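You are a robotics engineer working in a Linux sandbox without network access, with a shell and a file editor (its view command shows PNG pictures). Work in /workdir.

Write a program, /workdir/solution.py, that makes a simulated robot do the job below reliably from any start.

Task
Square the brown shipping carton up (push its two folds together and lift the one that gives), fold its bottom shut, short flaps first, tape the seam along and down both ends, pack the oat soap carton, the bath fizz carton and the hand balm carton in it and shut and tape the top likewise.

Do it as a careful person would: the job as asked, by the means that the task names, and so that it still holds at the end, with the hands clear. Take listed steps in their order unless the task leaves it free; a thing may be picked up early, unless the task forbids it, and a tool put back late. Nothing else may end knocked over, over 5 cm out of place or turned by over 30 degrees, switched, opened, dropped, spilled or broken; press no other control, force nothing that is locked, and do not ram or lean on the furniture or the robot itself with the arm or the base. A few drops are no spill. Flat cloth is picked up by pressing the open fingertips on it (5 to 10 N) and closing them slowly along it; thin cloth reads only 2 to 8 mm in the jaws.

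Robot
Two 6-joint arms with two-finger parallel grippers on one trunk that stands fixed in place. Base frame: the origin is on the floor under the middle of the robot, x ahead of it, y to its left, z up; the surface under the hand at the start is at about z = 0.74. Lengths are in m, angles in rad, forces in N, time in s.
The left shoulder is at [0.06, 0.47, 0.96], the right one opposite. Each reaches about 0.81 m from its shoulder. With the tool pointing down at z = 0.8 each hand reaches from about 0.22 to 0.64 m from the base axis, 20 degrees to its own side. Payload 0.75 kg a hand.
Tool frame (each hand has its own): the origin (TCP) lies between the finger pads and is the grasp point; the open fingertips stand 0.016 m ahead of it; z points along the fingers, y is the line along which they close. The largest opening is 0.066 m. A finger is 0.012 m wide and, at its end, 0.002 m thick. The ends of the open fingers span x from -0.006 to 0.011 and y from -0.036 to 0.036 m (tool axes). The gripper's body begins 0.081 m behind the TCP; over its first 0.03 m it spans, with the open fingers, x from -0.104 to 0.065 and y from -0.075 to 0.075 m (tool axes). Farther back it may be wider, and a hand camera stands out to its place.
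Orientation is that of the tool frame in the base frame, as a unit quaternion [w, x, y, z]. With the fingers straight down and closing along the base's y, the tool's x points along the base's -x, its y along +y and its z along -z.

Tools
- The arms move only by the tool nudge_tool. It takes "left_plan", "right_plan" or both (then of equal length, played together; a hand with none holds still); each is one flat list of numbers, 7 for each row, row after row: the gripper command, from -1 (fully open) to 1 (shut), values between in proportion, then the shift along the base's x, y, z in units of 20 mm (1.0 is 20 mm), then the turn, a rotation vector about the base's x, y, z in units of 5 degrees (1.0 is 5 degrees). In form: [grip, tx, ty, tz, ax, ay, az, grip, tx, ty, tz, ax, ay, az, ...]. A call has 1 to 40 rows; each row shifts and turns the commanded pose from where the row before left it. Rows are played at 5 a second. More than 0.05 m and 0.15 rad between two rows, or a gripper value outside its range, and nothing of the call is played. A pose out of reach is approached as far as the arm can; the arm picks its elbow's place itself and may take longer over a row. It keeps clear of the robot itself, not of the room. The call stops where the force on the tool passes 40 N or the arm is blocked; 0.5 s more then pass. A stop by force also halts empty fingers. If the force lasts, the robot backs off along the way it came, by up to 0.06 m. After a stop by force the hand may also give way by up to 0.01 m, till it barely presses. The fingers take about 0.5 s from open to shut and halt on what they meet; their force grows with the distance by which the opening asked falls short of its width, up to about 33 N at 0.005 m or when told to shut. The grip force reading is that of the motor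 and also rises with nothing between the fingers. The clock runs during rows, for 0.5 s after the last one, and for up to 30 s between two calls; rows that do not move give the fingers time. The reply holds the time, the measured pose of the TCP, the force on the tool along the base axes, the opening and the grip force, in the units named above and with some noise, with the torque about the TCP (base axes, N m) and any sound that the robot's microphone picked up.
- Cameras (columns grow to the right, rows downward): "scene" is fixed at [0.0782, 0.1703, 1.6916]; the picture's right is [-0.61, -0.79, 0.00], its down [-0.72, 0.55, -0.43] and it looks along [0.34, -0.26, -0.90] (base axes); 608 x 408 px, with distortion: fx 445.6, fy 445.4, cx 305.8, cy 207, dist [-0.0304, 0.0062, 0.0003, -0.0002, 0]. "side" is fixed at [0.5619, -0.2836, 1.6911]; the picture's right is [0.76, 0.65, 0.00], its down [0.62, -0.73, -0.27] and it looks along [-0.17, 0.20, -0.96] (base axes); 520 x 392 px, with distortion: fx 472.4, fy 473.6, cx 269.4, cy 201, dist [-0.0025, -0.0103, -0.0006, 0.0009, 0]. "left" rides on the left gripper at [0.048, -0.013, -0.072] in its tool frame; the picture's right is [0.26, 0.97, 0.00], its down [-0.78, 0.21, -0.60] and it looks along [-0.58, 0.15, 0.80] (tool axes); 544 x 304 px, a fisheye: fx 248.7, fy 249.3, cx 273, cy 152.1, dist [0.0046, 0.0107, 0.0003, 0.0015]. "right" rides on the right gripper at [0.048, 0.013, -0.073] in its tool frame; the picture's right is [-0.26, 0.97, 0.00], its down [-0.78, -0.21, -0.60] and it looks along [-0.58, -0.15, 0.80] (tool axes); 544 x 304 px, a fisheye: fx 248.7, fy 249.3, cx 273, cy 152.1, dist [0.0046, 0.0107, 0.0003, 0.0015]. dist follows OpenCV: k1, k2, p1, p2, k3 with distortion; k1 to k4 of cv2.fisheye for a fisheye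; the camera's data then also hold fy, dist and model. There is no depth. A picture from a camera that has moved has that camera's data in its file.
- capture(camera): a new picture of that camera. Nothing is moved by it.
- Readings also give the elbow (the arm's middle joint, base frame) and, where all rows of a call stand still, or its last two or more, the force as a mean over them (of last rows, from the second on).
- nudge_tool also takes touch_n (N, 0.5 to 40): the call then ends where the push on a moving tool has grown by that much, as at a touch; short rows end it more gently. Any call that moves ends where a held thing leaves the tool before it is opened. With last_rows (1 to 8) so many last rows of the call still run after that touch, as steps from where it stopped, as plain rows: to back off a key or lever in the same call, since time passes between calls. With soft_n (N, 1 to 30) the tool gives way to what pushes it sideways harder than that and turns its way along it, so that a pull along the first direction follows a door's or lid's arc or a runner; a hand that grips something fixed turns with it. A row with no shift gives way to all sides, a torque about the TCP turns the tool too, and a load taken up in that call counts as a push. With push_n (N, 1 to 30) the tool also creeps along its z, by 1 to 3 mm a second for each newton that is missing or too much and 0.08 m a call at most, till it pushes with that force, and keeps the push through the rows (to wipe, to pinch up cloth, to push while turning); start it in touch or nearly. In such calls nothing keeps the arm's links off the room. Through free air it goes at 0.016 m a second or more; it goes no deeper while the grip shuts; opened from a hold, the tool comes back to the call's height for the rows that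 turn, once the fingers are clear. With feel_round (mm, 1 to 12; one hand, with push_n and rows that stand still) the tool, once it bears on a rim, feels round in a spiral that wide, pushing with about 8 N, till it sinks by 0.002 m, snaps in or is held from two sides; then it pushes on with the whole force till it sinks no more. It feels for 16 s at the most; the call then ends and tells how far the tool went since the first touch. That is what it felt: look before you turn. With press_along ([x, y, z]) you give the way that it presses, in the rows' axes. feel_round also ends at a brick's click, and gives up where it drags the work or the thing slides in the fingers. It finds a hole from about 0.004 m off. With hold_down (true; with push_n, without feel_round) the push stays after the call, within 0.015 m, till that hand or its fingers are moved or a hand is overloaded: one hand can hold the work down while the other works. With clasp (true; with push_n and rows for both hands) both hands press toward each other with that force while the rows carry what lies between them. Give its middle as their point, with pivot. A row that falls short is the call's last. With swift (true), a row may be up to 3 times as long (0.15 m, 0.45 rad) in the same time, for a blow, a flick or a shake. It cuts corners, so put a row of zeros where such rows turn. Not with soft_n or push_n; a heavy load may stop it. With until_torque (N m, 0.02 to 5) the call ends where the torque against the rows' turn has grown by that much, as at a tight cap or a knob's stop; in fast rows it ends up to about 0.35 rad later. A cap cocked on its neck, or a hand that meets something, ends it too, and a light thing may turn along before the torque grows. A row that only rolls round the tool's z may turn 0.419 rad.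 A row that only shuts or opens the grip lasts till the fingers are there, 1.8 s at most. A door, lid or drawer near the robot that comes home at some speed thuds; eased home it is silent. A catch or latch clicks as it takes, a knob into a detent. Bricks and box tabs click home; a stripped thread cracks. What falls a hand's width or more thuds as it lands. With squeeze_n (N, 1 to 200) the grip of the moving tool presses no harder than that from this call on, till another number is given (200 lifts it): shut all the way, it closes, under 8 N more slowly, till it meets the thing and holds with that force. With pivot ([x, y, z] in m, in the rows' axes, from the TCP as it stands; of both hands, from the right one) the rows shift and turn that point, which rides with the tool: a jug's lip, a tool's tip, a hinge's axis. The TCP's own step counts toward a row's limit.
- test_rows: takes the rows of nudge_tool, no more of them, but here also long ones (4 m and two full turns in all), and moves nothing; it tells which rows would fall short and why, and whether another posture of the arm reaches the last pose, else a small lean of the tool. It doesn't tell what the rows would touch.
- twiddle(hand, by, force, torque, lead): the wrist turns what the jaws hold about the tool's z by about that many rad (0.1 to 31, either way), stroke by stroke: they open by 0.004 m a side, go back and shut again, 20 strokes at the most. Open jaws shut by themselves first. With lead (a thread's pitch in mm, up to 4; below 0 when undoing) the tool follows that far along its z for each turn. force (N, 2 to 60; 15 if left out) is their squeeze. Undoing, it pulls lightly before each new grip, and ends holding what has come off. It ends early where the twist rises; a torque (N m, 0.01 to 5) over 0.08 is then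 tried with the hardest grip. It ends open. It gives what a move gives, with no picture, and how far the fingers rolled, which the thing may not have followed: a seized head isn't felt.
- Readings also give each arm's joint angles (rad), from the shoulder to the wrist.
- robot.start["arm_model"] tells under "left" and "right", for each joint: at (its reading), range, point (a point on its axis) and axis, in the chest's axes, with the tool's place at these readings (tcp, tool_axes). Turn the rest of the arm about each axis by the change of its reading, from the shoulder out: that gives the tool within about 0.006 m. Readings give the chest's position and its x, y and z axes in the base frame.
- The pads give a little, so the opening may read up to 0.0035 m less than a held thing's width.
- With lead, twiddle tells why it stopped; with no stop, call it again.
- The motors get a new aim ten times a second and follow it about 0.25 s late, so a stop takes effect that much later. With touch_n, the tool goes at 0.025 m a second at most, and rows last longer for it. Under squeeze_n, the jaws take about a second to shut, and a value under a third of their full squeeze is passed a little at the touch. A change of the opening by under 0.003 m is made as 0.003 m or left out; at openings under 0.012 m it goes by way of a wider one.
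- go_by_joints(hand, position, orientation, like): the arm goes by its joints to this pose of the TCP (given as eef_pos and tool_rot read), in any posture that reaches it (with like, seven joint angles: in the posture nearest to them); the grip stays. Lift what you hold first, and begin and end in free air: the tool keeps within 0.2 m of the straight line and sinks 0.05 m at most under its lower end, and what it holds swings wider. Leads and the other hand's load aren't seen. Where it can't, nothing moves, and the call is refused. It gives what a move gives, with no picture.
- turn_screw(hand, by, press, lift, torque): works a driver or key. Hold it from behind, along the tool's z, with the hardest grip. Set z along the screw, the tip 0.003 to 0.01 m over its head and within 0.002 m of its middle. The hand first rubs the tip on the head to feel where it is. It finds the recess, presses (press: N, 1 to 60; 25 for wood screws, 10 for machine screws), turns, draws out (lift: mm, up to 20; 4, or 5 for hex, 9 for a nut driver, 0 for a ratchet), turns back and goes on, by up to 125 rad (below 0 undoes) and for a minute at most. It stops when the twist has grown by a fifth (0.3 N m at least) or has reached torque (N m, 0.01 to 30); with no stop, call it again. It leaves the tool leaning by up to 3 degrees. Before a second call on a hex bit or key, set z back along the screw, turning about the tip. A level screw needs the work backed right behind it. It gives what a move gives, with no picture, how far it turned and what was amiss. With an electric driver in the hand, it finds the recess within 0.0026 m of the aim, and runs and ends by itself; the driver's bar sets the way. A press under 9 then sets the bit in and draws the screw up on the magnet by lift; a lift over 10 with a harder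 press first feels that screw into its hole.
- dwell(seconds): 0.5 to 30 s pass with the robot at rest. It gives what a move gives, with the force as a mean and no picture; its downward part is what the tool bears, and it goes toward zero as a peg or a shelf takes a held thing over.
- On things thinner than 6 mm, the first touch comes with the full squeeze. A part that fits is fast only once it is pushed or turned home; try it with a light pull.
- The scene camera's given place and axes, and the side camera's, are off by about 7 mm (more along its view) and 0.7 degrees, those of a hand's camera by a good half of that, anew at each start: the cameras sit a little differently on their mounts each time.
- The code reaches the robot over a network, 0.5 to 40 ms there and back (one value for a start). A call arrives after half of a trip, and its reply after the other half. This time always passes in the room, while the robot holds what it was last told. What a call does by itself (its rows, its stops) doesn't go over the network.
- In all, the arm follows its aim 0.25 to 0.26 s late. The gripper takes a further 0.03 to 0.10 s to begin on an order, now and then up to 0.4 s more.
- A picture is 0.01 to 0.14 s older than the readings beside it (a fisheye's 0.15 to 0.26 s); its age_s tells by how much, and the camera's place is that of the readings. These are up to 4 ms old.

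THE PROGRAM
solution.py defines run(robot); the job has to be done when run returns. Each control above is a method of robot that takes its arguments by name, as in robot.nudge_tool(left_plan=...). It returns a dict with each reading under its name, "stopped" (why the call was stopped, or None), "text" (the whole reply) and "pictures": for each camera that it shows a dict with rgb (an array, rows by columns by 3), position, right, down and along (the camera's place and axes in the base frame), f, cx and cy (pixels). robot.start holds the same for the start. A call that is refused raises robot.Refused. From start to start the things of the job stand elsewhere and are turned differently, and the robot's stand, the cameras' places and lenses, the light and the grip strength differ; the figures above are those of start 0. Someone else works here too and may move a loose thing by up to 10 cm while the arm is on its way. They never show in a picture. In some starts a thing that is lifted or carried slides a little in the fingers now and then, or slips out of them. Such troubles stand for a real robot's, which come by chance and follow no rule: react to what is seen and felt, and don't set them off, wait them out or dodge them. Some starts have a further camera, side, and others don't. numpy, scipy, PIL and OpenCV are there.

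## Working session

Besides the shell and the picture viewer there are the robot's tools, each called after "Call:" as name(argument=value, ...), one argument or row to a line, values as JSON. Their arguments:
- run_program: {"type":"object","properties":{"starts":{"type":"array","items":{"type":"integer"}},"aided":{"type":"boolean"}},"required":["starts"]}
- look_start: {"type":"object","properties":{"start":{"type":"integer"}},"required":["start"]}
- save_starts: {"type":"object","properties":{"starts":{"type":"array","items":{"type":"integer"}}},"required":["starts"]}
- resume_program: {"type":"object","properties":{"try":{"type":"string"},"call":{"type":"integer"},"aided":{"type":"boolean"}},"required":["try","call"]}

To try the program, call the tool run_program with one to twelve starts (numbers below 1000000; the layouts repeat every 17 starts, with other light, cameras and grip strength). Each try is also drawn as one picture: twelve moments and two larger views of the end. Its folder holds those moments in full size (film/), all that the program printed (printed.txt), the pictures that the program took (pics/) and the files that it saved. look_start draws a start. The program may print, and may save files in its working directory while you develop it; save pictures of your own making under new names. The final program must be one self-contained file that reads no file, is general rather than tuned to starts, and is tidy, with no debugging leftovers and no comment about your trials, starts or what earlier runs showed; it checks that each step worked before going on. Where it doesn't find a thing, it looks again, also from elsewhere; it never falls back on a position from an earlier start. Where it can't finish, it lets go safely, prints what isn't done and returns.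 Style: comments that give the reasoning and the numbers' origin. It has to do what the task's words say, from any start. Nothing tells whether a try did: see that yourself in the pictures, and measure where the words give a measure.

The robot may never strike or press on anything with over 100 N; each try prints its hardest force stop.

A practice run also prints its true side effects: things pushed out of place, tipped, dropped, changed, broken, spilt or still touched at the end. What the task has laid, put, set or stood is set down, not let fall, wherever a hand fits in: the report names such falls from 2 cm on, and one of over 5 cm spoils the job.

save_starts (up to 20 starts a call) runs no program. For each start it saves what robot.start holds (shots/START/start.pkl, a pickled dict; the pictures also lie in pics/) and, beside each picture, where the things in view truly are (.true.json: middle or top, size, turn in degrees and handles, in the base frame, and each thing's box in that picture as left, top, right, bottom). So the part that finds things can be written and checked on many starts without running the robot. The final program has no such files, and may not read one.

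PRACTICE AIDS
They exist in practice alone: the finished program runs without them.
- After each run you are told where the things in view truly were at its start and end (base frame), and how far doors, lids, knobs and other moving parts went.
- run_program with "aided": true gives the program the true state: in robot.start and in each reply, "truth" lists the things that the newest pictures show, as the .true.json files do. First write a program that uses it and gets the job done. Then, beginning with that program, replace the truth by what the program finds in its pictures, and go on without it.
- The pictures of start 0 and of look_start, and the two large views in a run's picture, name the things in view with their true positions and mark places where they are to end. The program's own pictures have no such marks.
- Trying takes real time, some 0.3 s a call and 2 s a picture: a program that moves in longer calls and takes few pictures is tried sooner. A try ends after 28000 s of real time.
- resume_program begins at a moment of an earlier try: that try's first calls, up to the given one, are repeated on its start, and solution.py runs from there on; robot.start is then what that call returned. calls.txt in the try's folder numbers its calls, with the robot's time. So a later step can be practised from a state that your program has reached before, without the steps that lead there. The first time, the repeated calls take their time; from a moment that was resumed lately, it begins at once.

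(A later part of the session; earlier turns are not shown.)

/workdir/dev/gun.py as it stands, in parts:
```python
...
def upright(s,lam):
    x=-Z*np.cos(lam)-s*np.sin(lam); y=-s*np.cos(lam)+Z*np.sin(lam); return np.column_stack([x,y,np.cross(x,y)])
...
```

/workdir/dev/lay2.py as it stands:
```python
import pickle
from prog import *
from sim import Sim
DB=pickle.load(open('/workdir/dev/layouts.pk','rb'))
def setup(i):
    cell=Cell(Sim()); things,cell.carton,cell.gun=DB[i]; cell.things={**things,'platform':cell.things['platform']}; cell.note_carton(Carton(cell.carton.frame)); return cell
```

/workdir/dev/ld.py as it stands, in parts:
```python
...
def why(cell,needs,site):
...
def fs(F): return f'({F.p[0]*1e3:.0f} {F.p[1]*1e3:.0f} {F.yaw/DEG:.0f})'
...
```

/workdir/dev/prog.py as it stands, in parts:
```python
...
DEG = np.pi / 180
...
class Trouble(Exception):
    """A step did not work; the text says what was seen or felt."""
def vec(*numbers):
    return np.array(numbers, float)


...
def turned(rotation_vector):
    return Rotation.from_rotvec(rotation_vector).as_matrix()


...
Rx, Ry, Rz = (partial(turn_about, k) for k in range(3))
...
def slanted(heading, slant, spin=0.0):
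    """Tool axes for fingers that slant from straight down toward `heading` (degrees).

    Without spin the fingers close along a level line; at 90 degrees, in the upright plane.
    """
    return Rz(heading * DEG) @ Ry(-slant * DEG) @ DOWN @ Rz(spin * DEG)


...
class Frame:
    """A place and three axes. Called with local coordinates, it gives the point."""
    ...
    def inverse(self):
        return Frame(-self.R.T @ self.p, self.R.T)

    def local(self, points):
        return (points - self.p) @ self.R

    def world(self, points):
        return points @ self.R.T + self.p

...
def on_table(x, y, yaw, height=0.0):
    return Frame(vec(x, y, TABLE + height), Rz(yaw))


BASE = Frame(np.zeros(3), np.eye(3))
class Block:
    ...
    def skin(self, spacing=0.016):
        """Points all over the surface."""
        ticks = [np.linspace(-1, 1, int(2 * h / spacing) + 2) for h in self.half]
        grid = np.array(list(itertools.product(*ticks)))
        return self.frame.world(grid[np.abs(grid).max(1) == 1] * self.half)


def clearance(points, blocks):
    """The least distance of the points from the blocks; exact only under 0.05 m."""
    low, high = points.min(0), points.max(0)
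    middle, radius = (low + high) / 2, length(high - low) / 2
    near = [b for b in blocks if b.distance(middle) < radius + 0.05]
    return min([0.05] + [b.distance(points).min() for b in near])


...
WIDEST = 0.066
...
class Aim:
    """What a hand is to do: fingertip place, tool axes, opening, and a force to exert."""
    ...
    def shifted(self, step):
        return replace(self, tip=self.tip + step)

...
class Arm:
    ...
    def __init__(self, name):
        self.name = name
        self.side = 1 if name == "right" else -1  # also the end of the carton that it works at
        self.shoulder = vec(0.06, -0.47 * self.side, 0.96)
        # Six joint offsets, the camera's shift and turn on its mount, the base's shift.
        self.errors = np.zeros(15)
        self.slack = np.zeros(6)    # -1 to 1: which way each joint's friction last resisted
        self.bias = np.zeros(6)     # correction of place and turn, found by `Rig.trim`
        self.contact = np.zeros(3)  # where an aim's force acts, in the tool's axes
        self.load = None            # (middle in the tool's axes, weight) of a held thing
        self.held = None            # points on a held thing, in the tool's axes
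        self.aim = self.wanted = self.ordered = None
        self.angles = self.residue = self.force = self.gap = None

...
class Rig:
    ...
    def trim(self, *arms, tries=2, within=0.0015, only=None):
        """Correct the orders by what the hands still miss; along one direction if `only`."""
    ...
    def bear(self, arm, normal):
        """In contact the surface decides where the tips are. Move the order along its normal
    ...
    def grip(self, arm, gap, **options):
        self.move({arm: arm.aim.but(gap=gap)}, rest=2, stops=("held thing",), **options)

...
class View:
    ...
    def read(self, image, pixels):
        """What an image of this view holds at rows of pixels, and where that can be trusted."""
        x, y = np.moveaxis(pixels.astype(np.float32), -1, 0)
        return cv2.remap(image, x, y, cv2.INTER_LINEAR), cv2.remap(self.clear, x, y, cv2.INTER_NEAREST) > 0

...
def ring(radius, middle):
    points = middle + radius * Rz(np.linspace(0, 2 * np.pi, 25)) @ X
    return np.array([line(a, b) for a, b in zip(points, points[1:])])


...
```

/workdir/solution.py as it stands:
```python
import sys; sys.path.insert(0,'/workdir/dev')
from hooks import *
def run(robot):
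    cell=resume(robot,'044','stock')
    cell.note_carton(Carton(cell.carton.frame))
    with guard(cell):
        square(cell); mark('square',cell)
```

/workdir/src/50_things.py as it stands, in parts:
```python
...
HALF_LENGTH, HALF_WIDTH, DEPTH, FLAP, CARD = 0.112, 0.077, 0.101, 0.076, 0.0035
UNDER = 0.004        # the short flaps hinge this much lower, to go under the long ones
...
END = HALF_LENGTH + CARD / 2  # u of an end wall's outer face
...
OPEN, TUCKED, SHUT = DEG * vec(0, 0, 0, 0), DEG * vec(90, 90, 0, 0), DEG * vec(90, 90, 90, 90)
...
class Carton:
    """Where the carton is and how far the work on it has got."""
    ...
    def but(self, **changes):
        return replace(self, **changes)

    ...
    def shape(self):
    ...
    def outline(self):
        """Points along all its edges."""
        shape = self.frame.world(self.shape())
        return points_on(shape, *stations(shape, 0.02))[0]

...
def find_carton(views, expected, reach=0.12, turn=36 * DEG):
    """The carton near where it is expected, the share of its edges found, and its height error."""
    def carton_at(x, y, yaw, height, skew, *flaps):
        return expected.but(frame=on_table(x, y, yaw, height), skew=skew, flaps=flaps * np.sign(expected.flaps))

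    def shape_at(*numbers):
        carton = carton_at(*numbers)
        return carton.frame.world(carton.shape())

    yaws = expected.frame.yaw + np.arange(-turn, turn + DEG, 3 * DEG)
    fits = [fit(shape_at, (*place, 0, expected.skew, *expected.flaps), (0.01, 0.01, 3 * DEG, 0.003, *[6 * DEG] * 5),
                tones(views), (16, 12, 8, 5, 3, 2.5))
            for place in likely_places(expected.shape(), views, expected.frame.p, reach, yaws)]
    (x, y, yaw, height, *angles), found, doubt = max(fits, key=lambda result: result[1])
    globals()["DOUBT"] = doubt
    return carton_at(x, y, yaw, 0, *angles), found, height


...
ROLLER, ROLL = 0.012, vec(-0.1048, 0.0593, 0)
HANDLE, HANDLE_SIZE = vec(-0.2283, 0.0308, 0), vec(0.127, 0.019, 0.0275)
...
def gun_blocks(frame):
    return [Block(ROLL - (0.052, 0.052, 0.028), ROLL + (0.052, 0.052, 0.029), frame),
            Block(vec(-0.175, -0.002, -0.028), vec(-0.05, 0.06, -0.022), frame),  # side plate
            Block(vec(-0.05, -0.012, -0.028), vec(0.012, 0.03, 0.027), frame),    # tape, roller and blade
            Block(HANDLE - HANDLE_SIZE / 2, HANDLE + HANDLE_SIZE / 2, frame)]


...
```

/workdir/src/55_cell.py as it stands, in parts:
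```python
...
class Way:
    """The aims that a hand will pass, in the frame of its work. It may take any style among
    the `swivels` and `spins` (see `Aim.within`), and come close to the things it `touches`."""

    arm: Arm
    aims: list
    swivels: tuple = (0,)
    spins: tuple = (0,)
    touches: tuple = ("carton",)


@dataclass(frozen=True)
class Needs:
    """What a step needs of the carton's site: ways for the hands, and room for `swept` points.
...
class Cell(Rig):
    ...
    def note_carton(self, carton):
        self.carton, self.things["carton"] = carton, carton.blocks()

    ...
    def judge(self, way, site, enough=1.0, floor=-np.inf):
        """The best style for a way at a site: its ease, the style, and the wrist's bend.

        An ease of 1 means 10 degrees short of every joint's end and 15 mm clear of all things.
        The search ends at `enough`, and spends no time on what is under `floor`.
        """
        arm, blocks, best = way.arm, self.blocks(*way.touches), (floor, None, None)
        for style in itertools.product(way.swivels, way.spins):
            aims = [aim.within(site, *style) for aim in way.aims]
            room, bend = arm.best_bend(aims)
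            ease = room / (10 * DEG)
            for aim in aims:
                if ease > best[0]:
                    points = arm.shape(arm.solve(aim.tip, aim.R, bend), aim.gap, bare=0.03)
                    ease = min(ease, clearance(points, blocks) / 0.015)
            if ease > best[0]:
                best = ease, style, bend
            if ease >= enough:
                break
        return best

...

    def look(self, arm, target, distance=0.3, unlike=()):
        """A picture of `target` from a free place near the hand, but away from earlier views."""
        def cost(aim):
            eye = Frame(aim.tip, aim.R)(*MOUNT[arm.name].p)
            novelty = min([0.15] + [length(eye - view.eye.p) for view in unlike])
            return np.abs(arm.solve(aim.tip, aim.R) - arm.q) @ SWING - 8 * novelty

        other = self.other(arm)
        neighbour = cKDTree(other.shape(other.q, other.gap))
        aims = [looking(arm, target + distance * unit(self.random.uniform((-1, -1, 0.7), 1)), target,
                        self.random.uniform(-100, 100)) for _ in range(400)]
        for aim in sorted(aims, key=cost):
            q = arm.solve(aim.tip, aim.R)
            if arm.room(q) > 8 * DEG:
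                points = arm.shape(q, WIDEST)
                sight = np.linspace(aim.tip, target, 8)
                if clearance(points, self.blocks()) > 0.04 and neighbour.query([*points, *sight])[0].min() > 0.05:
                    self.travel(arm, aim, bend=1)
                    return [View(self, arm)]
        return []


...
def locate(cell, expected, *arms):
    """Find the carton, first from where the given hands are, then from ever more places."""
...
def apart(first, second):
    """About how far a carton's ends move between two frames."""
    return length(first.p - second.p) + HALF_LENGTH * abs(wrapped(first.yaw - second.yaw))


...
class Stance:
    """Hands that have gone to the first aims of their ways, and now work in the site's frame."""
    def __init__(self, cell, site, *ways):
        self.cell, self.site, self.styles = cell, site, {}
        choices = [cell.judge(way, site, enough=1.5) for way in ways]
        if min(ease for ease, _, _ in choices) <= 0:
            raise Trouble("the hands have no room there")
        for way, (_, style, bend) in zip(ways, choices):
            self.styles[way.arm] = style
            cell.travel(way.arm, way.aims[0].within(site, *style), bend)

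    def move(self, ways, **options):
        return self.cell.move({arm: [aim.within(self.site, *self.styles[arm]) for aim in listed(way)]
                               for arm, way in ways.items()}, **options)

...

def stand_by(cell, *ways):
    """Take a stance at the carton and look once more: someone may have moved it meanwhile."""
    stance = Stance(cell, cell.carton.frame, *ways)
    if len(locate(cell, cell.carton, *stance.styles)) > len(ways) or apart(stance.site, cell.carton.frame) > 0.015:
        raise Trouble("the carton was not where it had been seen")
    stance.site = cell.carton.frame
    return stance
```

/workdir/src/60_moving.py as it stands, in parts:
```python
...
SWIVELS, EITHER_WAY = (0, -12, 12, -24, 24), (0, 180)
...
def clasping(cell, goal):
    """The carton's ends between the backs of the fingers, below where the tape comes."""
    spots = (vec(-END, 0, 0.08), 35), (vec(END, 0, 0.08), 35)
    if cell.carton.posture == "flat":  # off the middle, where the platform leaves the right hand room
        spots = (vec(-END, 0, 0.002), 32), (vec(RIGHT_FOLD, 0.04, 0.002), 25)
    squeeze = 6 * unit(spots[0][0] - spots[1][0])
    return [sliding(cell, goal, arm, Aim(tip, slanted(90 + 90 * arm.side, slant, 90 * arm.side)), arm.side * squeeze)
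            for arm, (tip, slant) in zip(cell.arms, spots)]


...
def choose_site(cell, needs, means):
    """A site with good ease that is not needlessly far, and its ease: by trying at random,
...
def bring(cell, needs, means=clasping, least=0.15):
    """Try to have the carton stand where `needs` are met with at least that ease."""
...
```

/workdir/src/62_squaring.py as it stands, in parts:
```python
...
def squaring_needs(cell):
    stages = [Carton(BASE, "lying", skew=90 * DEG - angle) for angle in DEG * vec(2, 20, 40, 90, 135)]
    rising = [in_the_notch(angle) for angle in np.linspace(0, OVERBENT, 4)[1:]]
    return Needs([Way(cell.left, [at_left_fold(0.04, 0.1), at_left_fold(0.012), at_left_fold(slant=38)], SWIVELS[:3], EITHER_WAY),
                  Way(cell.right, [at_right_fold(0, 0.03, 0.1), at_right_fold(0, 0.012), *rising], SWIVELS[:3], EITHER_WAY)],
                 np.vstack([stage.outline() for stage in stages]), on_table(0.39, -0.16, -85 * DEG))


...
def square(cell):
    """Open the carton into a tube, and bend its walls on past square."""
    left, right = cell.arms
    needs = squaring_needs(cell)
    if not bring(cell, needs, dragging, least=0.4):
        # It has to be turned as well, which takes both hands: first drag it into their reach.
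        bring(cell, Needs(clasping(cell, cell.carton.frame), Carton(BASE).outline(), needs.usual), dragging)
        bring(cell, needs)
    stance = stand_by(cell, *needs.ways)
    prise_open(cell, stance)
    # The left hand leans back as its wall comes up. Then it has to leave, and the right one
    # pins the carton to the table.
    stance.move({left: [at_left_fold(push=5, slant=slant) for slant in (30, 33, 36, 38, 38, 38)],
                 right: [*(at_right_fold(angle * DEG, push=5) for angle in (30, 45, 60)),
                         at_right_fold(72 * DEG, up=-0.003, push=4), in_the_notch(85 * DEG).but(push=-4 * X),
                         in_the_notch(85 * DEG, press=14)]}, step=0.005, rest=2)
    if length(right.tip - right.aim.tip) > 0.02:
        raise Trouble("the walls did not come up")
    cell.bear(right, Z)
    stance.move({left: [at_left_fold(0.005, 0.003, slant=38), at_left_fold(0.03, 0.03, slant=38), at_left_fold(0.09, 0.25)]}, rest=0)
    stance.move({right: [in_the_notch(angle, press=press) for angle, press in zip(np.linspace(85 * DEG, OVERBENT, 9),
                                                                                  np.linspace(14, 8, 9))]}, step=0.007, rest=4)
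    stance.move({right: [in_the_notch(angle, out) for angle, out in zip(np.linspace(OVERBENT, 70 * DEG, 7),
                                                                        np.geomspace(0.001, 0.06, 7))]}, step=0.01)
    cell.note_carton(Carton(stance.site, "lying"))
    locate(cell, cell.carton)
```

```bash
cd /workdir && cat dev/gun.py; for r in 029 032 033 034 035; do echo "== $r"; tail -n +4 runs/${r}_start8/solution.py | grep -v '^def frame\|t=b.truth\|b.mem.update\|return yaw' | cut -c1-250; done; for r in 032 034 035; do cut -c1-150 runs/${r}_start8/log.txt | grep -v snap | tail -22; done
```

```text
from bot import *
def grasp(beta=25*D,x=-.175):
    R=A([[-np.cos(beta),0,np.sin(beta)],[0,1,0],[-np.sin(beta),0,-np.cos(beta)]])
    return tip([x,.030,-.016],R),R
def upright(s,lam):
    x=-Z*np.cos(lam)-s*np.sin(lam); y=-s*np.cos(lam)+Z*np.sin(lam); return np.column_stack([x,y,np.cross(x,y)])
def tool(o,Rg,gr): return o+Rg@gr[0],Rg@gr[1]
def gun_at(b,gr):
    Rg=b.R['right']@gr[1].T; return b.p['right']-Rg@gr[0],Rg
def drooped(gr,a=15*D):
    c=A([-.186,.03,0]); Q=Ry(-a); return c+Q@(gr[0]-c),Q@gr[1]
def grasp2(beta=3*D,x=-.188):
    R=A([[np.cos(beta),0,np.sin(beta)],[0,-1,0],[np.sin(beta),0,-np.cos(beta)]])
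    return tip([x,.030,-.016],R),R
def drooped2(gr,a=54*D):
    return gr[0],Ry(-a)@gr[1]
== 029
def run(robot):
    b=Bot(robot,None,MARK); b.verbose=False
    yaw,Rc,P=frame(b,.917); b.mem['obs']={}; s=-Rc[:,0]
    def see(n,cams=('scene',)):
        for c in cams: b.snap(c,n)
        c,h=(A(t['centre'])-p)@R,(A(t['handles'][0])-p)@R
        b.log('   gun in tool',c*1e3//1,h*1e3//1,'ang',np.arctan2((c-h)[2],(c-h)[0])//D,t['tilt'],t['yaw'])
    gr=grasp2(); Rg=Rz(25.5*D); o=A([.464,-.5,.768])+Rz(25*D)@A([.1487,-.0523,0])
    p,R=tool(o,Rg,gr)
    b.go('right',P(.06,-.22,.12),tag='aside'); b.swing('right',p-.05*R[:,2]+.1*Z,R,G(.05),tag='togun'); b.go('right',p-.05*R[:,2],hold=2); b.trim('right')
    b.go('right',p,step=.012,hold=2); b.trim('right'); b.go('right',g=1,hold=4,squeeze_n=200,tag='grip'); see('a',('right','scene')); b.mark('grip')
    for k,a in enumerate((20,40,54)):
        b.go('right',p+Rg@A([.188*(1-np.cos(a*D)),0,.188*np.sin(a*D)+.01]),step=.01,hold=1,tag=f'arc{a}'); see(f'b{k}',('right','scene'))
    b.go('right',b.cmd['right'][0]+.06*Z,step=.01,hold=3); see('c',('right','scene'))
    gr=b.mem['gr']=drooped2(gr)
    b.mem['obs']={'C':[(P(0,0,-.088),Rc,[.228,.158,.18])]}
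    b.swing('right',*tool(P(.17,0,-.03),upright(s,0),gr),step=.015,turn=4*D,hold=3,tag='upright'); b.trim('right'); see('e',('right','left','side','scene'))
    b.log(b.truth['red tape gun']); b.mark('up')
== 032
def run(robot):
    b=Bot(robot,None,MARK); b.verbose=False
    yaw,Rc,P=frame(b,.917); b.mem['obs']={}; s=-Rc[:,0]; U=Rc[:,0]
    a=51.5*D; Rg=A([[np.cos(a),0,np.sin(a)],[0,-1,0],[np.sin(a),0,-np.cos(a)]]); og=A([.042,-.014,.038])-Rg@A([-.1487,.0523,0])
    gr=b.mem['gr']=(-Rg.T@og,Rg.T)
    b.load['right']=(og+Rg@A([-.115,.045,0]),4.5); b.bias['right'][:]*=.5
    def see(n,cams=('scene',)):
        for c in cams: b.snap(c,n)
        b.log('   nose',(oo-P(0,0,0))@Rc*1e3//1,'err',(A(t['centre'])-(oo+RR@A([-.1487,.0523,0])))@Rc*1e3//1,(A(t['handles'][0])-(oo+RR@A([-.242,.035,0])))@Rc*1e3//1,'F',(b.F['right']@Rc).round(),'C',(A(c['centre'])-P(0,-.077,-.051))@Rc*1e3//1,c['yaw
    cur=[A([.17,-.03,0,0,0])]
    def go(*way,tag='',step=.005,**k):
        rows=[]
        for w in way:
            w=A(w,float); d=w-cur[0]; n=int(max(1,np.ceil(max(np.hypot(*d[:2])/step,abs(d[2])/2.5,np.hypot(*d[3:])/1.5))))
            for j in range(1,n+1):
                u,z,lam,fu,fz=cur[0]+d*j/n; p,R=tool(P(u,0,z),upright(s,lam*D),gr)
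                rows.append((p,R,1,wrench(p,(P(u,0,z),fu*U+fz*Z))))
            cur[0]=w
        return b.play({'right':rows+rows[-1:]},tag,**k)
    go((.15,-.045,0,0,0),tag='near'); see('a'); b.trim('right'); see('a'); b.mark('near')
    go((.126,-.045,0,0,0),(.126,-.045,0,-7,0),tag='press'); see('b')
    go((.126,-.02,0,-7,2),tag='up'); see('c')
    go((.126,-.004,0,-7,2),tag='up'); see('c')
    for t in A([20,50,90])*D: go((.114+.012*np.cos(t),.002+.012*np.sin(t),0,-6*np.cos(t)-2*np.sin(t),-7*np.sin(t)+2*np.cos(t)),tag='corner',step=.003); see('d')
    go((.09,.014,0,-2,-7),tag='top'); see('e',('left','scene')); b.mark('top')
    go((.05,.014,0,-2,-7),tag='top',push_n=5,press_along=[0,0,-1]); see('f',('left','side','scene'))
    b.dwell(1); b.log(b.state('right'))
== 033
def run(robot):
    b=Bot(robot,None,MARK); b.verbose=False
    yaw,Rc,P=frame(b,.917); b.mem['obs']={}; s=-Rc[:,0]; U=Rc[:,0]
    a=51.5*D; Rg=A([[np.cos(a),0,np.sin(a)],[0,-1,0],[np.sin(a),0,-np.cos(a)]]); og=A([.042,-.014,.038])-Rg@A([-.1415,.0505,0])
    gr=b.mem['gr']=(-Rg.T@og,Rg.T)
    def see(n,cams=('scene',)):
        for c in cams: b.snap(c,n)
        b.log('   nose',(oo-P(0,0,0))@Rc*1e3//1,'err',(A(t['centre'])-(oo+RR@A([-.1415,.0505,0])))@Rc*1e3//1,(A(t['handles'][0])-(oo+RR@A([-.235,.033,0])))@Rc*1e3//1,'F',(b.F['right']@Rc).round(),'C',(A(c['centre'])-P(0,-.077,-.051))@Rc*1e3//1,c['yaw
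    cur=[A([.088,.021,0,-2,-7])]
    def go(*way,tag='',step=.005,**k):
        rows=[]
        for w in way:
            w=A(w,float); d=w-cur[0]; n=int(max(1,np.ceil(max(np.hypot(*d[:2])/step,abs(d[2])/2.5,np.hypot(*d[3:])/1.5))))
            for j in range(1,n+1):
                u,z,lam,fu,fz=cur[0]+d*j/n; p,R=tool(P(u,0,z),upright(s,lam*D),gr)
                rows.append((p,R,1,wrench(p,(P(u,0,z),fu*U+fz*Z))))
            cur[0]=w
        return b.play({'right':rows+rows[-1:]},tag,**k)
    go((.05,.016,0,-2,-8),tag='top'); see('a')
    RL=tilt(yaw-70*D,48*D)
    b.go('left',b.p['left']+.04*Z,step=.008,tag='lift'); b.go('left',tip(P(-.01,.12,.06),RL),RL,g=-1,tag='away'); see('b',('side','scene'))
    go((-.02,.016,0,-2,-8),tag='top'); see('c')
    go((-.09,.016,0,-2,-8),tag='top'); see('c',('side','scene'))
    go((-.10,.016,50,-2,-8),tag='lean'); see('d',('side','scene'))
    b.go('left',tip(P(0,.045,.02),RL),hold=1,tag='over'); b.trim('left'); b.go('left',tip(P(0,.045,-.006),RL),step=.004,hold=2,tag='press'); see('e',('left','scene')); b.mark('edge')
    go((-.116,.016,50,-2,-7),(-.128,.008,50,-2,-2),tag='corner'); see('f')
    go((-.126,0,50,2,-2),(-.126,-.004,50,7,-2),tag='corner'); see('g')
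    go((-.126,-.045,50,7,-2),tag='down'); see('h'); b.mark('down')
    for lam in (42,34,26): go((-.126,-.045,lam,7,-2),tag=f'cut{lam}'); see('i%d'%lam)
== 034
def run(robot):
    b=Bot(robot,None,MARK); b.verbose=False
    yaw,Rc,P=frame(b,.917); b.mem['obs']={}; s=-Rc[:,0]; U=Rc[:,0]
    a=51.5*D; Rg=A([[np.cos(a),0,np.sin(a)],[0,-1,0],[np.sin(a),0,-np.cos(a)]]); og=A([.042,-.014,.038])-Rg@A([-.1415,.0505,0])
    gr=b.mem['gr']=(-Rg.T@og,Rg.T)
    def see(n,cams=('scene',)):
        for c in cams: b.snap(c,n)
        b.log('   nose',(oo-P(0,0,0))@Rc*1e3//1,'err',(A(t['centre'])-(oo+RR@A([-.1415,.0505,0])))@Rc*1e3//1,(A(t['handles'][0])-(oo+RR@A([-.235,.033,0])))@Rc*1e3//1,'F',(b.F['right']@Rc).round(),'C',(A(c['centre'])-P(0,-.077,-.051))@Rc*1e3//1,c['yaw
    cur=[A([-.10,.016,50,-2,-8])]
    def go(*way,tag='',step=.005,**k):
        rows=[]
        for w in way:
            w=A(w,float); d=w-cur[0]; n=int(max(1,np.ceil(max(np.hypot(*d[:2])/step,abs(d[2])/2.5,np.hypot(*d[3:])/1.5))))
            for j in range(1,n+1):
                u,z,lam,fu,fz=cur[0]+d*j/n; p,R=tool(P(u,0,z),upright(s,lam*D),gr)
                rows.append((p,R,1,wrench(p,(P(u,0,z),fu*U+fz*Z))))
            cur[0]=w
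        return b.play({'right':rows+rows[-1:]},tag,**k)
    go((-.116,.014,50,0,-4),(-.128,.008,50,0,0),(-.128,-.015,50,0,0),tag='corner'); see('f')
    b.trim('right',n=1); see('f2')
    go((-.126,-.015,50,6,-1),tag='wall'); see('g')
    go((-.126,-.05,50,6,-2),tag='down'); see('h',('left','side','scene')); b.mark('down')
    for lam in (42,34,26): go((-.126,-.05,lam,6,-2),tag=f'cut{lam}'); see('i%d'%lam)
== 035
def run(robot):
    b=Bot(robot,None,MARK); b.verbose=False
    yaw,Rc,P=frame(b,.917); b.mem['obs']={}; s=-Rc[:,0]; U=Rc[:,0]; gr=b.mem['gr']
    def see(n,cams=('scene',)):
        for c in cams: b.snap(c,n)
        c,h=(A(t['centre'])-p)@R,(A(t['handles'][0])-p)@R
        b.log('   gun in tool',c*1e3//1,h*1e3//1,'ang',np.arctan2((c-h)[2],(c-h)[0])//D,t['tilt'],t['yaw'],t['centre'])
    cur=[A([-.134,-.05,50,6,-2])]
    def go(*way,tag='',step=.005,**k):
        rows=[]
        for w in way:
            w=A(w,float); d=w-cur[0]; n=int(max(1,np.ceil(max(np.hypot(*d[:2])/step,abs(d[2])/2.5,np.hypot(*d[3:])/1.5))))
            for j in range(1,n+1):
                u,z,lam,fu,fz=cur[0]+d*j/n; p,R=tool(P(u,0,z),upright(s,lam*D),gr)
                rows.append((p,R,1,wrench(p,(P(u,0,z),fu*U+fz*Z))))
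            cur[0]=w
        return b.play({'right':rows+rows[-1:]},tag,**k)
    for lam in (47,44,41): go((-.134,-.05,lam,6,-2),tag=f'cut{lam}')
    go((-.134,-.05,41,0,0),(-.16,-.05,41,0,0),(-.16,.07,30,0,0),tag='off',step=.01); see('a')
    b.go('left',b.p['left']+.05*Z,step=.01); b.go('left',A([.33,.12,1.05]),tilt(-60*D,30*D)); see('b')
    b.go('right',*tool(P(.0,-.12,.08),upright(s,0),gr),step=.02,turn=5*D,tag='out')
    Rg=Rz(25.5*D); o=A([.464,-.5,.768])+Rz(25*D)@A([.1415,-.0505,0])
    p,R=tool(o,Rg,grasp2(x=-.181))
    arc=lambda a:p+Rg@A([.188*(1-np.cos(a*D)),0,.188*np.sin(a*D)])
    b.swing('right',arc(52)+.05*Z,R,step=.02,turn=5*D,hold=2,tag='back'); see('c'); b.trim('right')
    for a in (50,35,20,8,0): b.go('right',arc(a),step=.008,hold=1,tag=f'lay{a}'); see(f'd{a}')
    b.load['right']=None; b.go('right',g=G(.05),hold=3,tag='open'); b.go('right',p+.13*Z,step=.015); see('e'); b.mem.pop('gr'); b.mark('taped')
    b.swing('right',*look_pose('right',P(.27,-.06,.1),P(.1,0,-.02),xhint=-Z),g=-1,hold=2,tag='lookR'); b.snap('right','f')
    b.swing('left',*look_pose('left',P(-.24,.06,.11),P(-.1,0,-.02),xhint=-Z),hold=2,tag='lookL'); b.snap('left','f'); b.snap('side','f')
#201 trim t254 r[0.520 -0.233 1.078] e[1 1 2][0 -0 0] F[4 1 -3] w22 
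#202 trim t255 r[0.517 -0.233 1.076] e[-2 1 -0][-0 0 0] F[5 2 -3] w22 
   nose [147.  -1. -46.] err [-1.  0. -1.] [-1.  0.  0.] F [ 3.  4. -3.] C [0. 0. 0.] -31.0
MARK near call 203
#204 press t258 r[0.490 -0.214 1.077] e[-9 8 1][0 1 1] F[6 -2 -4] w22  heard: rip
   nose [110.   1. -44.] err [1. 1. 0.] [-4.  0. -1.] F [ 6.  2. -4.] C [0. 0. 0.] -31.0
#206 up t260 r[0.488 -0.213 1.102] e[-10 9 0][1 2 1] F[3 -3 -6] w22  heard: rip
   nose [106.   2. -19.] err [2. 1. 0.] [-5.  0. -2.] F [ 4. -1. -6.] C [-1. -1.  0.] -31.0
#208 up t261 r[0.487 -0.211 1.122] e[-11 11 4][2 2 0] F[4 -1 -2] w22  heard: rip
   nose [102.   5.   2.] err [ 2.  0. -1.] [-5.  0. -2.] F [ 4.  1. -2.] C [-1. -1.  0.] -31.0
#210 corner t263 r[0.477 -0.201 1.129] e[-20 21 1][2 4 -0] F[-1 -0 -6] w22 
   nose [81.  7. 10.] err [-1.  1. -3.] [-2.  0. -2.] F [-1. -1. -6.] C [-1. -1.  0.] -31.0
#212 corner t264 r[0.476 -0.202 1.128] e[-18 17 -5][2 4 0] F[-1 0 -5] w22 
   nose [83.  2.  9.] err [-1.  1. -2.] [-2.  0. -2.] F [-1. -0. -5.] C [-1. -1.  0.] -31.0
#214 corner t266 r[0.479 -0.207 1.128] e[-9 9 -7][0 3 0] F[-0 1 -0] w22  heard: rip
   nose [93. -2.  8.] err [-2.  0. -3.] [-2.  1. -2.] F [-1.  1. -0.] C [-1. -1.  0.] -31.0
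#216 top t267 r[0.462 -0.198 1.129] e[-5 5 -7][-0 2 0] F[4 1 -0] w22 
   nose [79. -3.  8.] err [-2.  1. -3.] [-2.  1. -2.] F [ 3.  3. -0.] C [-1. -1.  0.] -31.0
MARK top call 218
#219 top t270 r[0.427 -0.180 1.130] e[0 0 0][0 0 0] F[4 1 5] w22  heard: rip, rip
   nose [42. -1.  8.] err [-1.  2. -2.] [-1.  1. -3.] F [3. 2. 5.] C [-1. -1.  0.] -31.0
r[0.427 -0.180 1.130] e[-0 0 0][0 -0 0] F[3 1 5] w22
frame [ 0.3517 -0.144   0.917 ] -31.0
#239 corner t295 r[0.132 -0.006 1.071] e[-5 -2 14][-0 -1 1] F[-0 0 -2] w22 
   nose [-128.   -1.    1.] err [0. 5. 1.] [1. 6. 1.] F [-0.  0. -2.] C [0. 0. 0.] -31.0
#241 trim t296 r[0.134 -0.004 1.058] e[-3 1 1][0 -0 0] F[-0 0 -3] w22 
   nose [-131.    0.  -14.] err [1. 5. 1.] [1. 6. 1.] F [-0. -0. -3.] C [0. 0. 0.] -31.0
#243 wall t298 r[0.142 -0.005 1.055] e[3 -0 -1][-0 -1 -1] F[-2 3 -3] w22  heard: rip
   nose [-123.    0.  -16.] err [ 0.  5. -2.] [4. 5. 3.] F [-4.  1. -3.] C [0. 0. 0.] -31.0
#245 down t300 r[0.147 -0.009 1.019] e[8 -3 -3][-1 -0 -1] F[-2 2 -3] w22 
   nose [-115.   -4.  -51.] err [ 0.  4. -3.] [3. 6. 2.] F [-3.  0. -3.] C [8. 0. 0.] -31.0
MARK down call 248
   nose [-115.   -3.  -59.] err [-1.  4. -3.] [3. 5. 2.] F [-6.  4. -4.] C [8. 0. 0.] -31.0
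#251 cut34 t304 r[0.187 -0.029 1.041] e[7 1 -10][-3 -2 -0] F[-3 5 -2] w22 
   nose [-110.   -1.  -56.] err [ 0.  4. -4.] [4. 5. 1.] F [-5.  3. -2.] C [19.  1.  0.] -30.0
#253 cut26 t305 r[0.204 -0.041 1.054] e[2 3 -6][-2 -2 1] F[-5 5 1] w22 
   nose [-118.    1.  -54.] err [-2.  4. -4.] [3. 4. 0.] F [-7.  2.  1.] C [19.  1.  0.] -30.0
#258 back t326 r[0.497 -0.476 0.985] e[-3 3 -4][0 3 0] F[-4 0 -5] w22 
#259 back t327 r[0.498 -0.504 0.962] e[-4 2 -4][1 2 -0] F[-3 0 -5] w22 
   gun in tool [ 33. -20.  42.] [-25.  -6. -33.] ang 52.0 51 23.0 [0.52, -0.471, 0.921]
#261 trim t328 r[0.504 -0.506 0.962] e[2 0 -4][-0 1 0] F[0 0 -4] w22 
#262 trim t330 r[0.504 -0.507 0.961] e[2 -1 -5][-0 1 0] F[4 -0 -4] w22 
#263 lay50 t332 r[0.499 -0.509 0.921] e[2 -1 9][-0 -1 0] F[-0 0 -3] w22 
   gun in tool [ 33. -19.  40.] [-25.  -6. -34.] ang 51.0 48 21.0 [0.524, -0.477, 0.882]
#265 lay35 t334 r[0.469 -0.525 0.879] e[2 -3 3][-0 -1 -1] F[3 -2 0] w22 
   gun in tool [ 39. -20.  32.] [-33.  -6. -29.] ang 40.0 37 22.0 [0.499, -0.491, 0.849]
#267 lay20 t336 r[0.451 -0.535 0.844] e[5 -2 11][-0 -2 -0] F[-0 -1 0] w22 
   gun in tool [ 42. -21.  22.] [-40.  -6. -22.] ang 28.0 24 23.0 [0.483, -0.498, 0.824]
#269 lay8 t338 r[0.443 -0.540 0.804] e[5 -3 10][-0 -2 -0] F[0 -1 0] w22 
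   gun in tool [ 44. -21.  11.] [-47.  -6. -15.] ang 15.0 11 24.0 [0.476, -0.502, 0.796]
#271 lay0 t339 r[0.442 -0.540 0.779] e[5 -3 11][-0 -2 -0] F[1 -0 0] w22 
   gun in tool [ 43. -21.   5.] [-49.  -5.  -9.] ang 8.0 4 24.0 [0.473, -0.503, 0.777]
#273 open t341 r[0.438 -0.540 0.774] e[1 -3 6][-0 -1 -0] F[0 -0 1] w50 
#274  t343 r[0.431 -0.538 0.891] e[-5 -1 -7][0 1 -0] F[-0 1 -2] w50 
   gun in tool [ 45.  -9. 124.] [-48.   6. 120.] ang 2.0 0 24.0 [0.473, -0.508, 0.769]
MARK taped call 275
#276 lookR t352 r[0.525 -0.325 0.972] e[-0 -4 0][-0 -2 -1] F[-4 -1 -1] w66 
#277 lookR t355 r[0.513 -0.272 0.993] e[0 -3 0][0 -1 -1] F[-6 -1 -1] w66 
#279 lookL t358 l[0.235 -0.034 0.993] e[-3 0 1][-1 1 -0] F[-1 3 -1] w66 
```

```bash
cd /workdir && python3 - <<'EOF'
p='/workdir/src/50_things.py'; s=open(p).read()
s=s.replace('''    globals()["DOUBT"] = doubt\n''','')
s=s.replace("    return carton_at(x, y, yaw, 0, *angles), found, height","    # One face alone can fit well and still leave the place open.\n    return carton_at(x, y, yaw, 0, *angles), found * (doubt[:2].max() < 0.0015), height")
open(p,'w').write(s)

p='/workdir/src/55_cell.py'; s=open(p).read()
s=s.replace('''    touches: tuple = ("carton",)
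''','''    touches: tuple = ("carton",)
    holds: np.ndarray = None  # points on what it will then carry, in the tool's axes
''')
s=s.replace('''                    ease = min(ease, clearance(points, blocks) / 0.015)
            if ease > best[0]:''','''                    if way.holds is not None:
                        points = np.vstack([points, Frame(aim.tip, aim.R).world(way.holds)])
                    ease = min(ease, clearance(points, blocks) / 0.015)
            if ease > best[0]:''')
s=s.replace("def look(self, arm, target, distance=0.3, unlike=()):","def look(self, arm, target, distance=0.34, unlike=()):")
s=s.replace("cell.judge(way, site, enough=1.5)","cell.judge(way, site, enough=1.2)")
a=s.index("def stand_by")
s=s[:a]+'''def stand_by(cell, *ways):
    """Take a stance at the carton and look once more: someone may have moved it meanwhile."""
    stance = Stance(cell, cell.carton.frame, *ways)
    views = locate(cell, cell.carton, *stance.styles)
    if apart(stance.site, cell.carton.frame) > 0.015:
        raise Trouble("the carton was not where it had been seen")
    if len(views) > len(ways):  # the hands have had to look from elsewhere
        return Stance(cell, cell.carton.frame, *ways)
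    stance.site = cell.carton.frame
    return stance
'''
open(p,'w').write(s)

p='/workdir/src/60_moving.py'; s=open(p).read()
s=s.replace('''    spots = (vec(-END, 0, 0.08), 35), (vec(END, 0, 0.08), 35)
''','''    lean = 0.085 * np.tan(cell.carton.skew) if cell.carton.posture == "lying" else 0
    spots = (vec(lean - END, 0, 0.085), 35), (vec(lean + END, 0, 0.085), 35)
''')
open(p,'w').write(s)

p='/workdir/src/62_squaring.py'; s=open(p).read()
s=s.replace("step=0.007, rest=4)","step=0.007, rest=30)")
s=s.replace('''    cell.note_carton(Carton(stance.site, "lying"))
    locate(cell, cell.carton)
''','''    cell.note_carton(Carton(stance.site, "lying", skew=4 * DEG))
    locate(cell, cell.carton)


def rolling(cell):
    """Ways for two hands that clasp the end walls, and roll the carton just clear of the table.

    A quarter turn stands it up from lying, and half a turn takes it from there to upright.
    The axis lies so that the carton's weight helps: it ends hanging under the fingertips.
    """
    carton = cell.carton
    if carton.posture == "lying":
        axis, angles = vec(HALF_WIDTH * np.sin(carton.skew), -0.02, HALF_WIDTH + CARD / 2), np.arange(0, -91, -15)
    else:
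        axis, angles = vec(0, 0, (DEPTH + FLAP) / 2), np.arange(-90, -271, -15)
    corners = carton.shape().reshape(-1, 3) - axis
    heights = [0.008 - (corners @ Rx((angle - angles[0]) * DEG).T)[:, 2].min() for angle in angles]
    stages = [(angles[0], axis[2]), *zip(angles, heights), (angles[-1], heights[-1] - 0.008)]
    ways = []
    for arm in cell.arms:
        # The hands point 12 degrees down from square at their walls, to keep off the table.
        along = [Aim(vec(axis[0] + arm.side * END, axis[1], height),
                     turned(carton.skew * Rx(angle * DEG) @ Y) @ slanted(90 + 90 * arm.side, 78, -arm.side * angle),
                     push=-7 * arm.side * X) for angle, height in stages]
        coming, going = ([aim.but(push=0 * X).shifted(vec(arm.side * out, 0, up))
                          for out, up in ((0.05, 0.1), (0.015, 0.003), (0, 0))] for aim in (along[0], along[-1]))
        ways.append(Way(arm, coming + along + going[::-1], spins=(0, -90 * arm.side, 180)))
    swept = np.vstack([(carton.frame.local(carton.outline()) - axis) @ Rx((angle - angles[0]) * DEG).T + (*axis[:2], height)
                       for angle, height in stages[1::2]])
    return Needs(ways, swept, on_table(0.37, -0.2, -90 * DEG))


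def roll(cell):
    needs = rolling(cell)
    bring(cell, needs)
    stance = stand_by(cell, *needs.ways)
    ways = rolling(cell).ways
    stance.move({way.arm: way.aims[1] for way in ways}, rest=2)
    cell.trim(*cell.arms)
    stance.move({way.arm: way.aims[2:4] for way in ways}, step=0.005, rest=2)
    stance.move({way.arm: way.aims[4:-3] for way in ways}, step=0.008, rest=3)
    stance.move({way.arm: way.aims[-3:] for way in ways}, step=0.01, rest=0)
    middle = (ways[0].aims[-3].tip + ways[1].aims[-3].tip) / 2 * (1, 1, 0)
    frame = stance.site @ Frame(middle, np.eye(3))
    if cell.carton.posture == "lying":
        cell.note_carton(Carton(frame, "bottom up", skew=cell.carton.skew))
    else:
        cell.note_carton(Carton(frame, "upright", skew=-cell.carton.skew))
    locate(cell, cell.carton)
''')
open(p,'w').write(s)
EOF
cat > src/64_flaps.py <<'EOF'
# ======================================================================================
# Folding the flaps. Aims are given in the frame of the carton's mouth, at the hinges' height.
# Opposite flaps are pushed at the same time, so that the light carton stays where it is.
# ======================================================================================

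def on_flap(hinge, out, angle, radius, off, force):
    """A point `off` a flap's outer face and a force square onto it, at an angle in degrees."""
    along = np.cos(angle * DEG) * Z - np.sin(angle * DEG) * out
    normal = np.cos(angle * DEG) * out + np.sin(angle * DEG) * Z
    return hinge + radius * along + off * normal, -force * normal


def at_short_flap(arm, angle, off=0.003, force=0.0, gap=WIDEST, radius=0.05):
    """The inner finger on the flap. The outer one passes down outside the end wall."""
    out, R = arm.side * X, slanted(90 + 90 * arm.side, 22, 90 * arm.side)
    point, push = on_flap(HALF_LENGTH * out - UNDER * Z, out, angle, radius, off, force)
    return Aim(point + gap / 2 * R[:, 1] * np.sign(R[:, 1] @ out), R, gap, push)


def tucking(cell):
    return [Way(arm, [at_short_flap(arm, 0, 0.04, radius=0.13), *(at_short_flap(arm, angle, 0.015) for angle in (0, 60, 130)),
                      at_short_flap(arm, 90, 0.11)], spins=EITHER_WAY) for arm in cell.arms]


def at_long_flap(arm, angle, off=0.006, force=0.0, radius=0.055):
    """The left hand, shut, has the far flap. The right one's open fingers keep the carton straight."""
    out = -arm.side * Y
    point, push = on_flap(HALF_WIDTH * out, out, angle, radius, off, force)
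    return Aim(point, slanted(90, 28, 180), WIDEST, push) if arm.side > 0 else Aim(point, slanted(-70, 35), 0, push)


# The left hand astride the seam, holding both flaps for the tape to begin; then waiting
# aside; then pinning the carton beside the tape.
ASTRIDE = Aim(vec(-0.04, 0, CARD / 2), slanted(-35, 35), WIDEST)
ASIDE = Aim(vec(-0.01, 0.12, 0.06), slanted(-70, 48), WIDEST)
PINNING = ASIDE.but(tip=vec(0, 0.047, CARD / 2))


def folding(cell):
    after = {cell.left: [ASTRIDE, ASTRIDE.shifted(0.04 * Z), ASIDE, PINNING], cell.right: []}
    return [Way(arm, [at_long_flap(arm, 0, 0.045, radius=0.12), *(at_long_flap(arm, angle, 0.015) for angle in (0, 45, 90)),
                      *after[arm]]) for arm in cell.arms]


def at_the_mouth(cell, ways):
    """The same ways in the carton's own frame."""
    return [replace(way, aims=[aim.shifted(cell.carton.rim * Z) for aim in way.aims]) for way in ways]


def closing_needs(cell):
    return Needs(at_the_mouth(cell, [taping(cell), *folding(cell), *tucking(cell)]),
                 cell.carton.frame.local(cell.carton.outline()), on_table(0.36, -0.13, -32 * DEG))


def stand_at_the_mouth(cell, ways):
    stance = stand_by(cell, *at_the_mouth(cell, ways))
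    stance.site = cell.carton.mouth
    return stance


def tuck(cell):
    """Fold the short flaps in so far that they spring back to level, where they let the long ones pass.

    From 130 degrees on each hand pinches its flap against the end wall.
    """
    bring(cell, closing_needs(cell))
    stance = stand_at_the_mouth(cell, tucking(cell))
    stance.move({arm: at_short_flap(arm, 0, 0.016) for arm in cell.arms}, rest=2)
    cell.trim(*cell.arms)
    for angles in (0, 10, 20, 30, 45), (60, 75, 90), (100, 110, 120, 130):
        stance.move({arm: [at_short_flap(arm, angle, force=min(4, angle / 5)) for angle in angles] for arm in cell.arms},
                    step=0.005, rest=2)
        cell.trim(*cell.arms, tries=1, within=0.004)
    for angle, gap in (140, 0.05), (148, 0.035), (155, 0.024), (160, 0.018):
        stance.move({arm: at_short_flap(arm, angle, gap=gap) for arm in cell.arms},
                    step=0.004, rest=3, stops=("held thing",), squeeze_n=12)
    stance.move({arm: at_short_flap(arm, 130) for arm in cell.arms}, step=0.006, rest=2, stops=("held thing",))
    stance.move({arm: [at_short_flap(arm, 90, 0.02), at_short_flap(arm, 90, 0.11)] for arm in cell.arms}, step=0.01)
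    locate(cell, cell.carton.but(flaps=TUCKED), *cell.arms)


def fold(cell):
    """Fold the long flaps down. They spring back, so the left hand stays on them."""
    left, right = cell.arms
    stance = stand_at_the_mouth(cell, folding(cell))
    stance.move({arm: at_long_flap(arm, 0, 0.014) for arm in cell.arms}, rest=2)
    cell.trim(left, right)
    for angles in (0, 8, 16), (23, 30), (40, 50), (60, 70), (80, 90):
        stance.move({arm: [at_long_flap(arm, angle, force=min(6, angle / 3)) for angle in angles] for arm in cell.arms},
                    step=0.005, rest=2)
        cell.trim(left, right, tries=1, within=0.003)
    for arm in cell.arms:
        arm.bias = np.zeros(6)
    stance.move({right: at_long_flap(right, 90, CARD / 2, 10, 0.047).shifted(0.04 * X),
                 left: at_long_flap(left, 90, force=5)}, step=0.004, rest=2)
    lightly = ASTRIDE.but(push=-4 * Z).shifted(0.004 * Z)
    stance.move({left: [lightly.but(gap=0).shifted(vec(0.01, 0.02, 0)), lightly.but(gap=0.04), lightly]}, step=0.004, turn=3 * DEG, rest=2)
    stance.move({left: ASTRIDE.but(push=-14 * Z)}, rest=2)
    cell.bear(left, Z)
    stance.move({right: at_long_flap(right, 90, 0.1, radius=-0.02).shifted(0.06 * X)}, step=0.012)
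    return stance
EOF
cat > src/66_taping.py <<'EOF'
# ======================================================================================
# The tape gun. Gripped at the front of its handle, it swings down between the pads until
# the handle meets the hand's bracket. So it stands upright under a slanting hand.
# ======================================================================================

def gun_grip(droop):
    """The gun's frame in the tool's axes."""
    R = Ry(-droop * DEG) @ Rx(np.pi)
    return Frame(-R @ vec(-0.186, HANDLE[1], -0.017), R)


HANGING = gun_grip(51.5)
GUN_POINTS = np.vstack([*(block.skin() for block in gun_blocks(BASE)[1:]),
                        *(ring(0.054, ROLL + 0.026 * side * Z)[:, 0] for side in (-1, 1))])


def roller_at(u, z, lean=0.0, push=(0, 0), grip=HANGING):
    """The aim that has the roller there, over the seam. The gun leans (degrees) toward -u."""
    hand = Frame(vec(u, 0, z), Ry((90 - lean) * DEG) @ Rx(90 * DEG)) @ grip.inverse()
    return Aim(hand.p, hand.R, 0.0, vec(push[0], 0, push[1]))


def taping(cell, grip=HANGING):
    stages = ((0.17, -0.03, 0), (0.145, -0.05, 0), (0.126, 0.016, 0), (0, 0.016, 0), (-0.1, 0.016, 0), (-0.1, 0.016, 25),
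              (-0.1, 0.016, 50), (-0.13, -0.065, 50), (-0.15, -0.065, 40), (-0.15, 0.03, 40))
    return Way(cell.right, [roller_at(*stage, grip=grip) for stage in stages], touches=("carton", "gun"),
               holds=grip.world(GUN_POINTS))
EOF
./build.py; cat > /tmp/a.py <<'EOF'
exec(open('/workdir/dev/ld.py').read())
from lay2 import *
def mock_bring(cell,needs,means=clasping,least=.15,tag=''):
    o=''
    for _ in range(5):
        now=cell.ease(needs,cell.carton.frame)
        site,best=choose_site(cell,needs,means) if now<.7 else (None,0)
        if now>max(least,.6*best) or best<least: break
        cell.note_carton(cell.carton.but(frame=site)); o+='>'
    e=cell.ease(needs,cell.carton.frame)
    print(f' {tag}{o}{fs(cell.carton.frame)} {e:.2f}',why(cell,needs,cell.carton.frame) if e<.5 else '',f'[best {best:.2f}]' if e<least else '',end='',flush=True); return e>least
for i in map(int,sys.argv[1:]):
    cell=setup(i); print(i,end=':'); t=time.time()
    n=squaring_needs(cell)
    if not mock_bring(cell,n,dragging,.4,'sq'):
        mock_bring(cell,Needs(clasping(cell,cell.carton.frame),Carton(BASE).outline(),n.usual),dragging,tag='dr'); mock_bring(cell,n,tag='sq')
    cell.note_carton(Carton(cell.carton.frame,'lying',skew=5*DEG)); mock_bring(cell,rolling(cell),tag='roll')
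    cell.note_carton(Carton(cell.carton.frame@Frame(vec(.007,-.02,0),np.eye(3)),'bottom up')); mock_bring(cell,closing_needs(cell),tag='close')
    cell.note_carton(cell.carton.but(flaps=SHUT)); mock_bring(cell,rolling(cell),tag='turn')
    cell.note_carton(Carton(cell.carton.frame,'upright')); mock_bring(cell,closing_needs(cell),tag='close')
    print(f' {time.time()-t:.0f}s')
EOF
cp /tmp/a.py dev/sites.py; (python3 dev/sites.py 0 1 2 3 4 5 6 7 8 > /tmp/o1 2>&1 &  python3 dev/sites.py 9 10 11 12 13 14 15 16 > /tmp/o2 2>&1; wait); cat /tmp/o1 /tmp/o2
```

```text
0: sq>(363 -92 -85) 1.00   roll(363 -92 -85) 1.00   close>(334 -95 -42) 0.69   turn>(329 -113 -89) 1.00   close>(377 -122 -37) 0.88   14s
1: sq(404 -140 -52) -0.32 C-platf:-0.3 C-leafl:0.6 [best 0.27] dr(404 -140 -52) 0.80   sq>(409 -140 -61) 1.00   roll(409 -140 -61) 1.00   close>(341 -142 -33) 0.51   turn>(342 -141 -87) 1.00   close>(363 -83 -45) 1.00   17s
2: sq(314 -236 -69) -2.14 C-platf:-2.1 r1.1-gun:0.5 l0.1-platf:0.6 [best -0.33] dr(314 -236 -69) 1.00   sq>(346 -223 -82) 0.54   roll(346 -223 -82) 0.84   close>(338 -152 -32) 0.34 l3.4q3:0.5 r4.0q5:0.6 C-board:0.9  turn>(327 -254 -90) 0.88   close>(369 -156 -31) 0.19 C-board:0.3 l1.3q3:0.6 r4.0q3:0.8  24s
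3: sq>(401 -147 -111) 0.88   roll(401 -147 -111) 0.82   close>(334 -95 -42) 0.69   turn>(334 -96 -88) 1.00   close>(377 -122 -37) 0.88   8s
4: sq>(459 -195 -84) 0.92   roll(459 -195 -84) 1.00   close>(334 -95 -42) 0.69   turn>(350 -187 -85) 1.00   close>(379 -123 -37) 0.86   12s
5: sq>(398 -224 -85) 1.00   roll(398 -224 -85) 1.00   close>(334 -95 -42) 0.69   turn>(346 -172 -85) 1.00   close>(377 -126 -36) 0.83   12s
6: sq(359 -246 -78) 0.75   roll(359 -246 -78) 1.00   close>(343 -134 -35) 0.65   turn>(328 -253 -90) 0.99   close>(373 -142 -35) 0.61   15s
7: sq>(382 -196 -102) 1.00   roll(382 -196 -102) 1.00   close>(334 -95 -42) 0.69   turn>(360 -193 -83) 1.00   close>(379 -123 -37) 0.86   11s
8: sq(402 -78 -75) 0.92   roll(402 -78 -75) 1.00   close>(343 -134 -35) 0.65   turn>(344 -133 -86) 1.00   close>(363 -81 -45) 1.00   9s
9: sq>(405 -157 -95) 1.00   roll>(405 -157 -104) 1.00   close>(341 -142 -33) 0.51   turn>(430 -151 -95) 1.00   close>(374 -130 -36) 0.74   15s
10: sq>(443 -152 -95) 1.00   roll(443 -152 -95) 1.00   close>(334 -95 -42) 0.69   turn>(340 -103 -87) 1.00   close>(377 -122 -37) 0.88   16s
11: sq(441 -160 -120) -1.29 l0.2q2:-1.3 C-leafl:0.2 C-board:0.5 [best -0.43] dr>(384 -169 -120) 0.43 l0.2-bath :0.4  sq>>(343 -212 -90) 1.00   roll(343 -212 -90) 1.00   close>(342 -144 -33) 0.54   turn>(343 -236 -88) 1.00   close>(379 -134 -35) 0.66   25s
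12: sq>(365 -232 -101) 0.65   roll(365 -232 -101) 1.00   close>(343 -138 -34) 0.62   turn>(341 -233 -87) 1.00   close>(374 -130 -36) 0.74   16s
13: sq>(421 -153 -105) 1.00   roll>(419 -165 -105) 1.00   close>(341 -142 -33) 0.51   turn>(361 -185 -83) 1.00   close>(374 -130 -36) 0.74   13s
14: sq>(401 -159 -113) 0.54   roll>(401 -158 -72) 1.00   close>(342 -148 -33) 0.49 r4.0q5:0.5 l1.0q3:0.6 l3.4q3:1.0  turn>(339 -260 -91) 0.97   close>(378 -137 -35) 0.76   18s
15: sq(341 -115 -116) -2.25 C-platf:-2.2 r1.1-platf:-1.4 C-leafl:0.4 [best -1.63] dr>(346 -146 -116) 0.62   sq>(345 -145 -94) 1.00   roll(345 -145 -94) 1.00   close>(345 -131 -35) 0.52   turn>(348 -150 -86) 1.00   close>(362 -85 -45) 1.00   21s
16: sq>(353 -202 -96) 1.00   roll(353 -202 -96) 1.00   close>(334 -95 -42) 0.69   turn>(350 -220 -85) 1.00   close>(379 -123 -37) 0.86   10s
```

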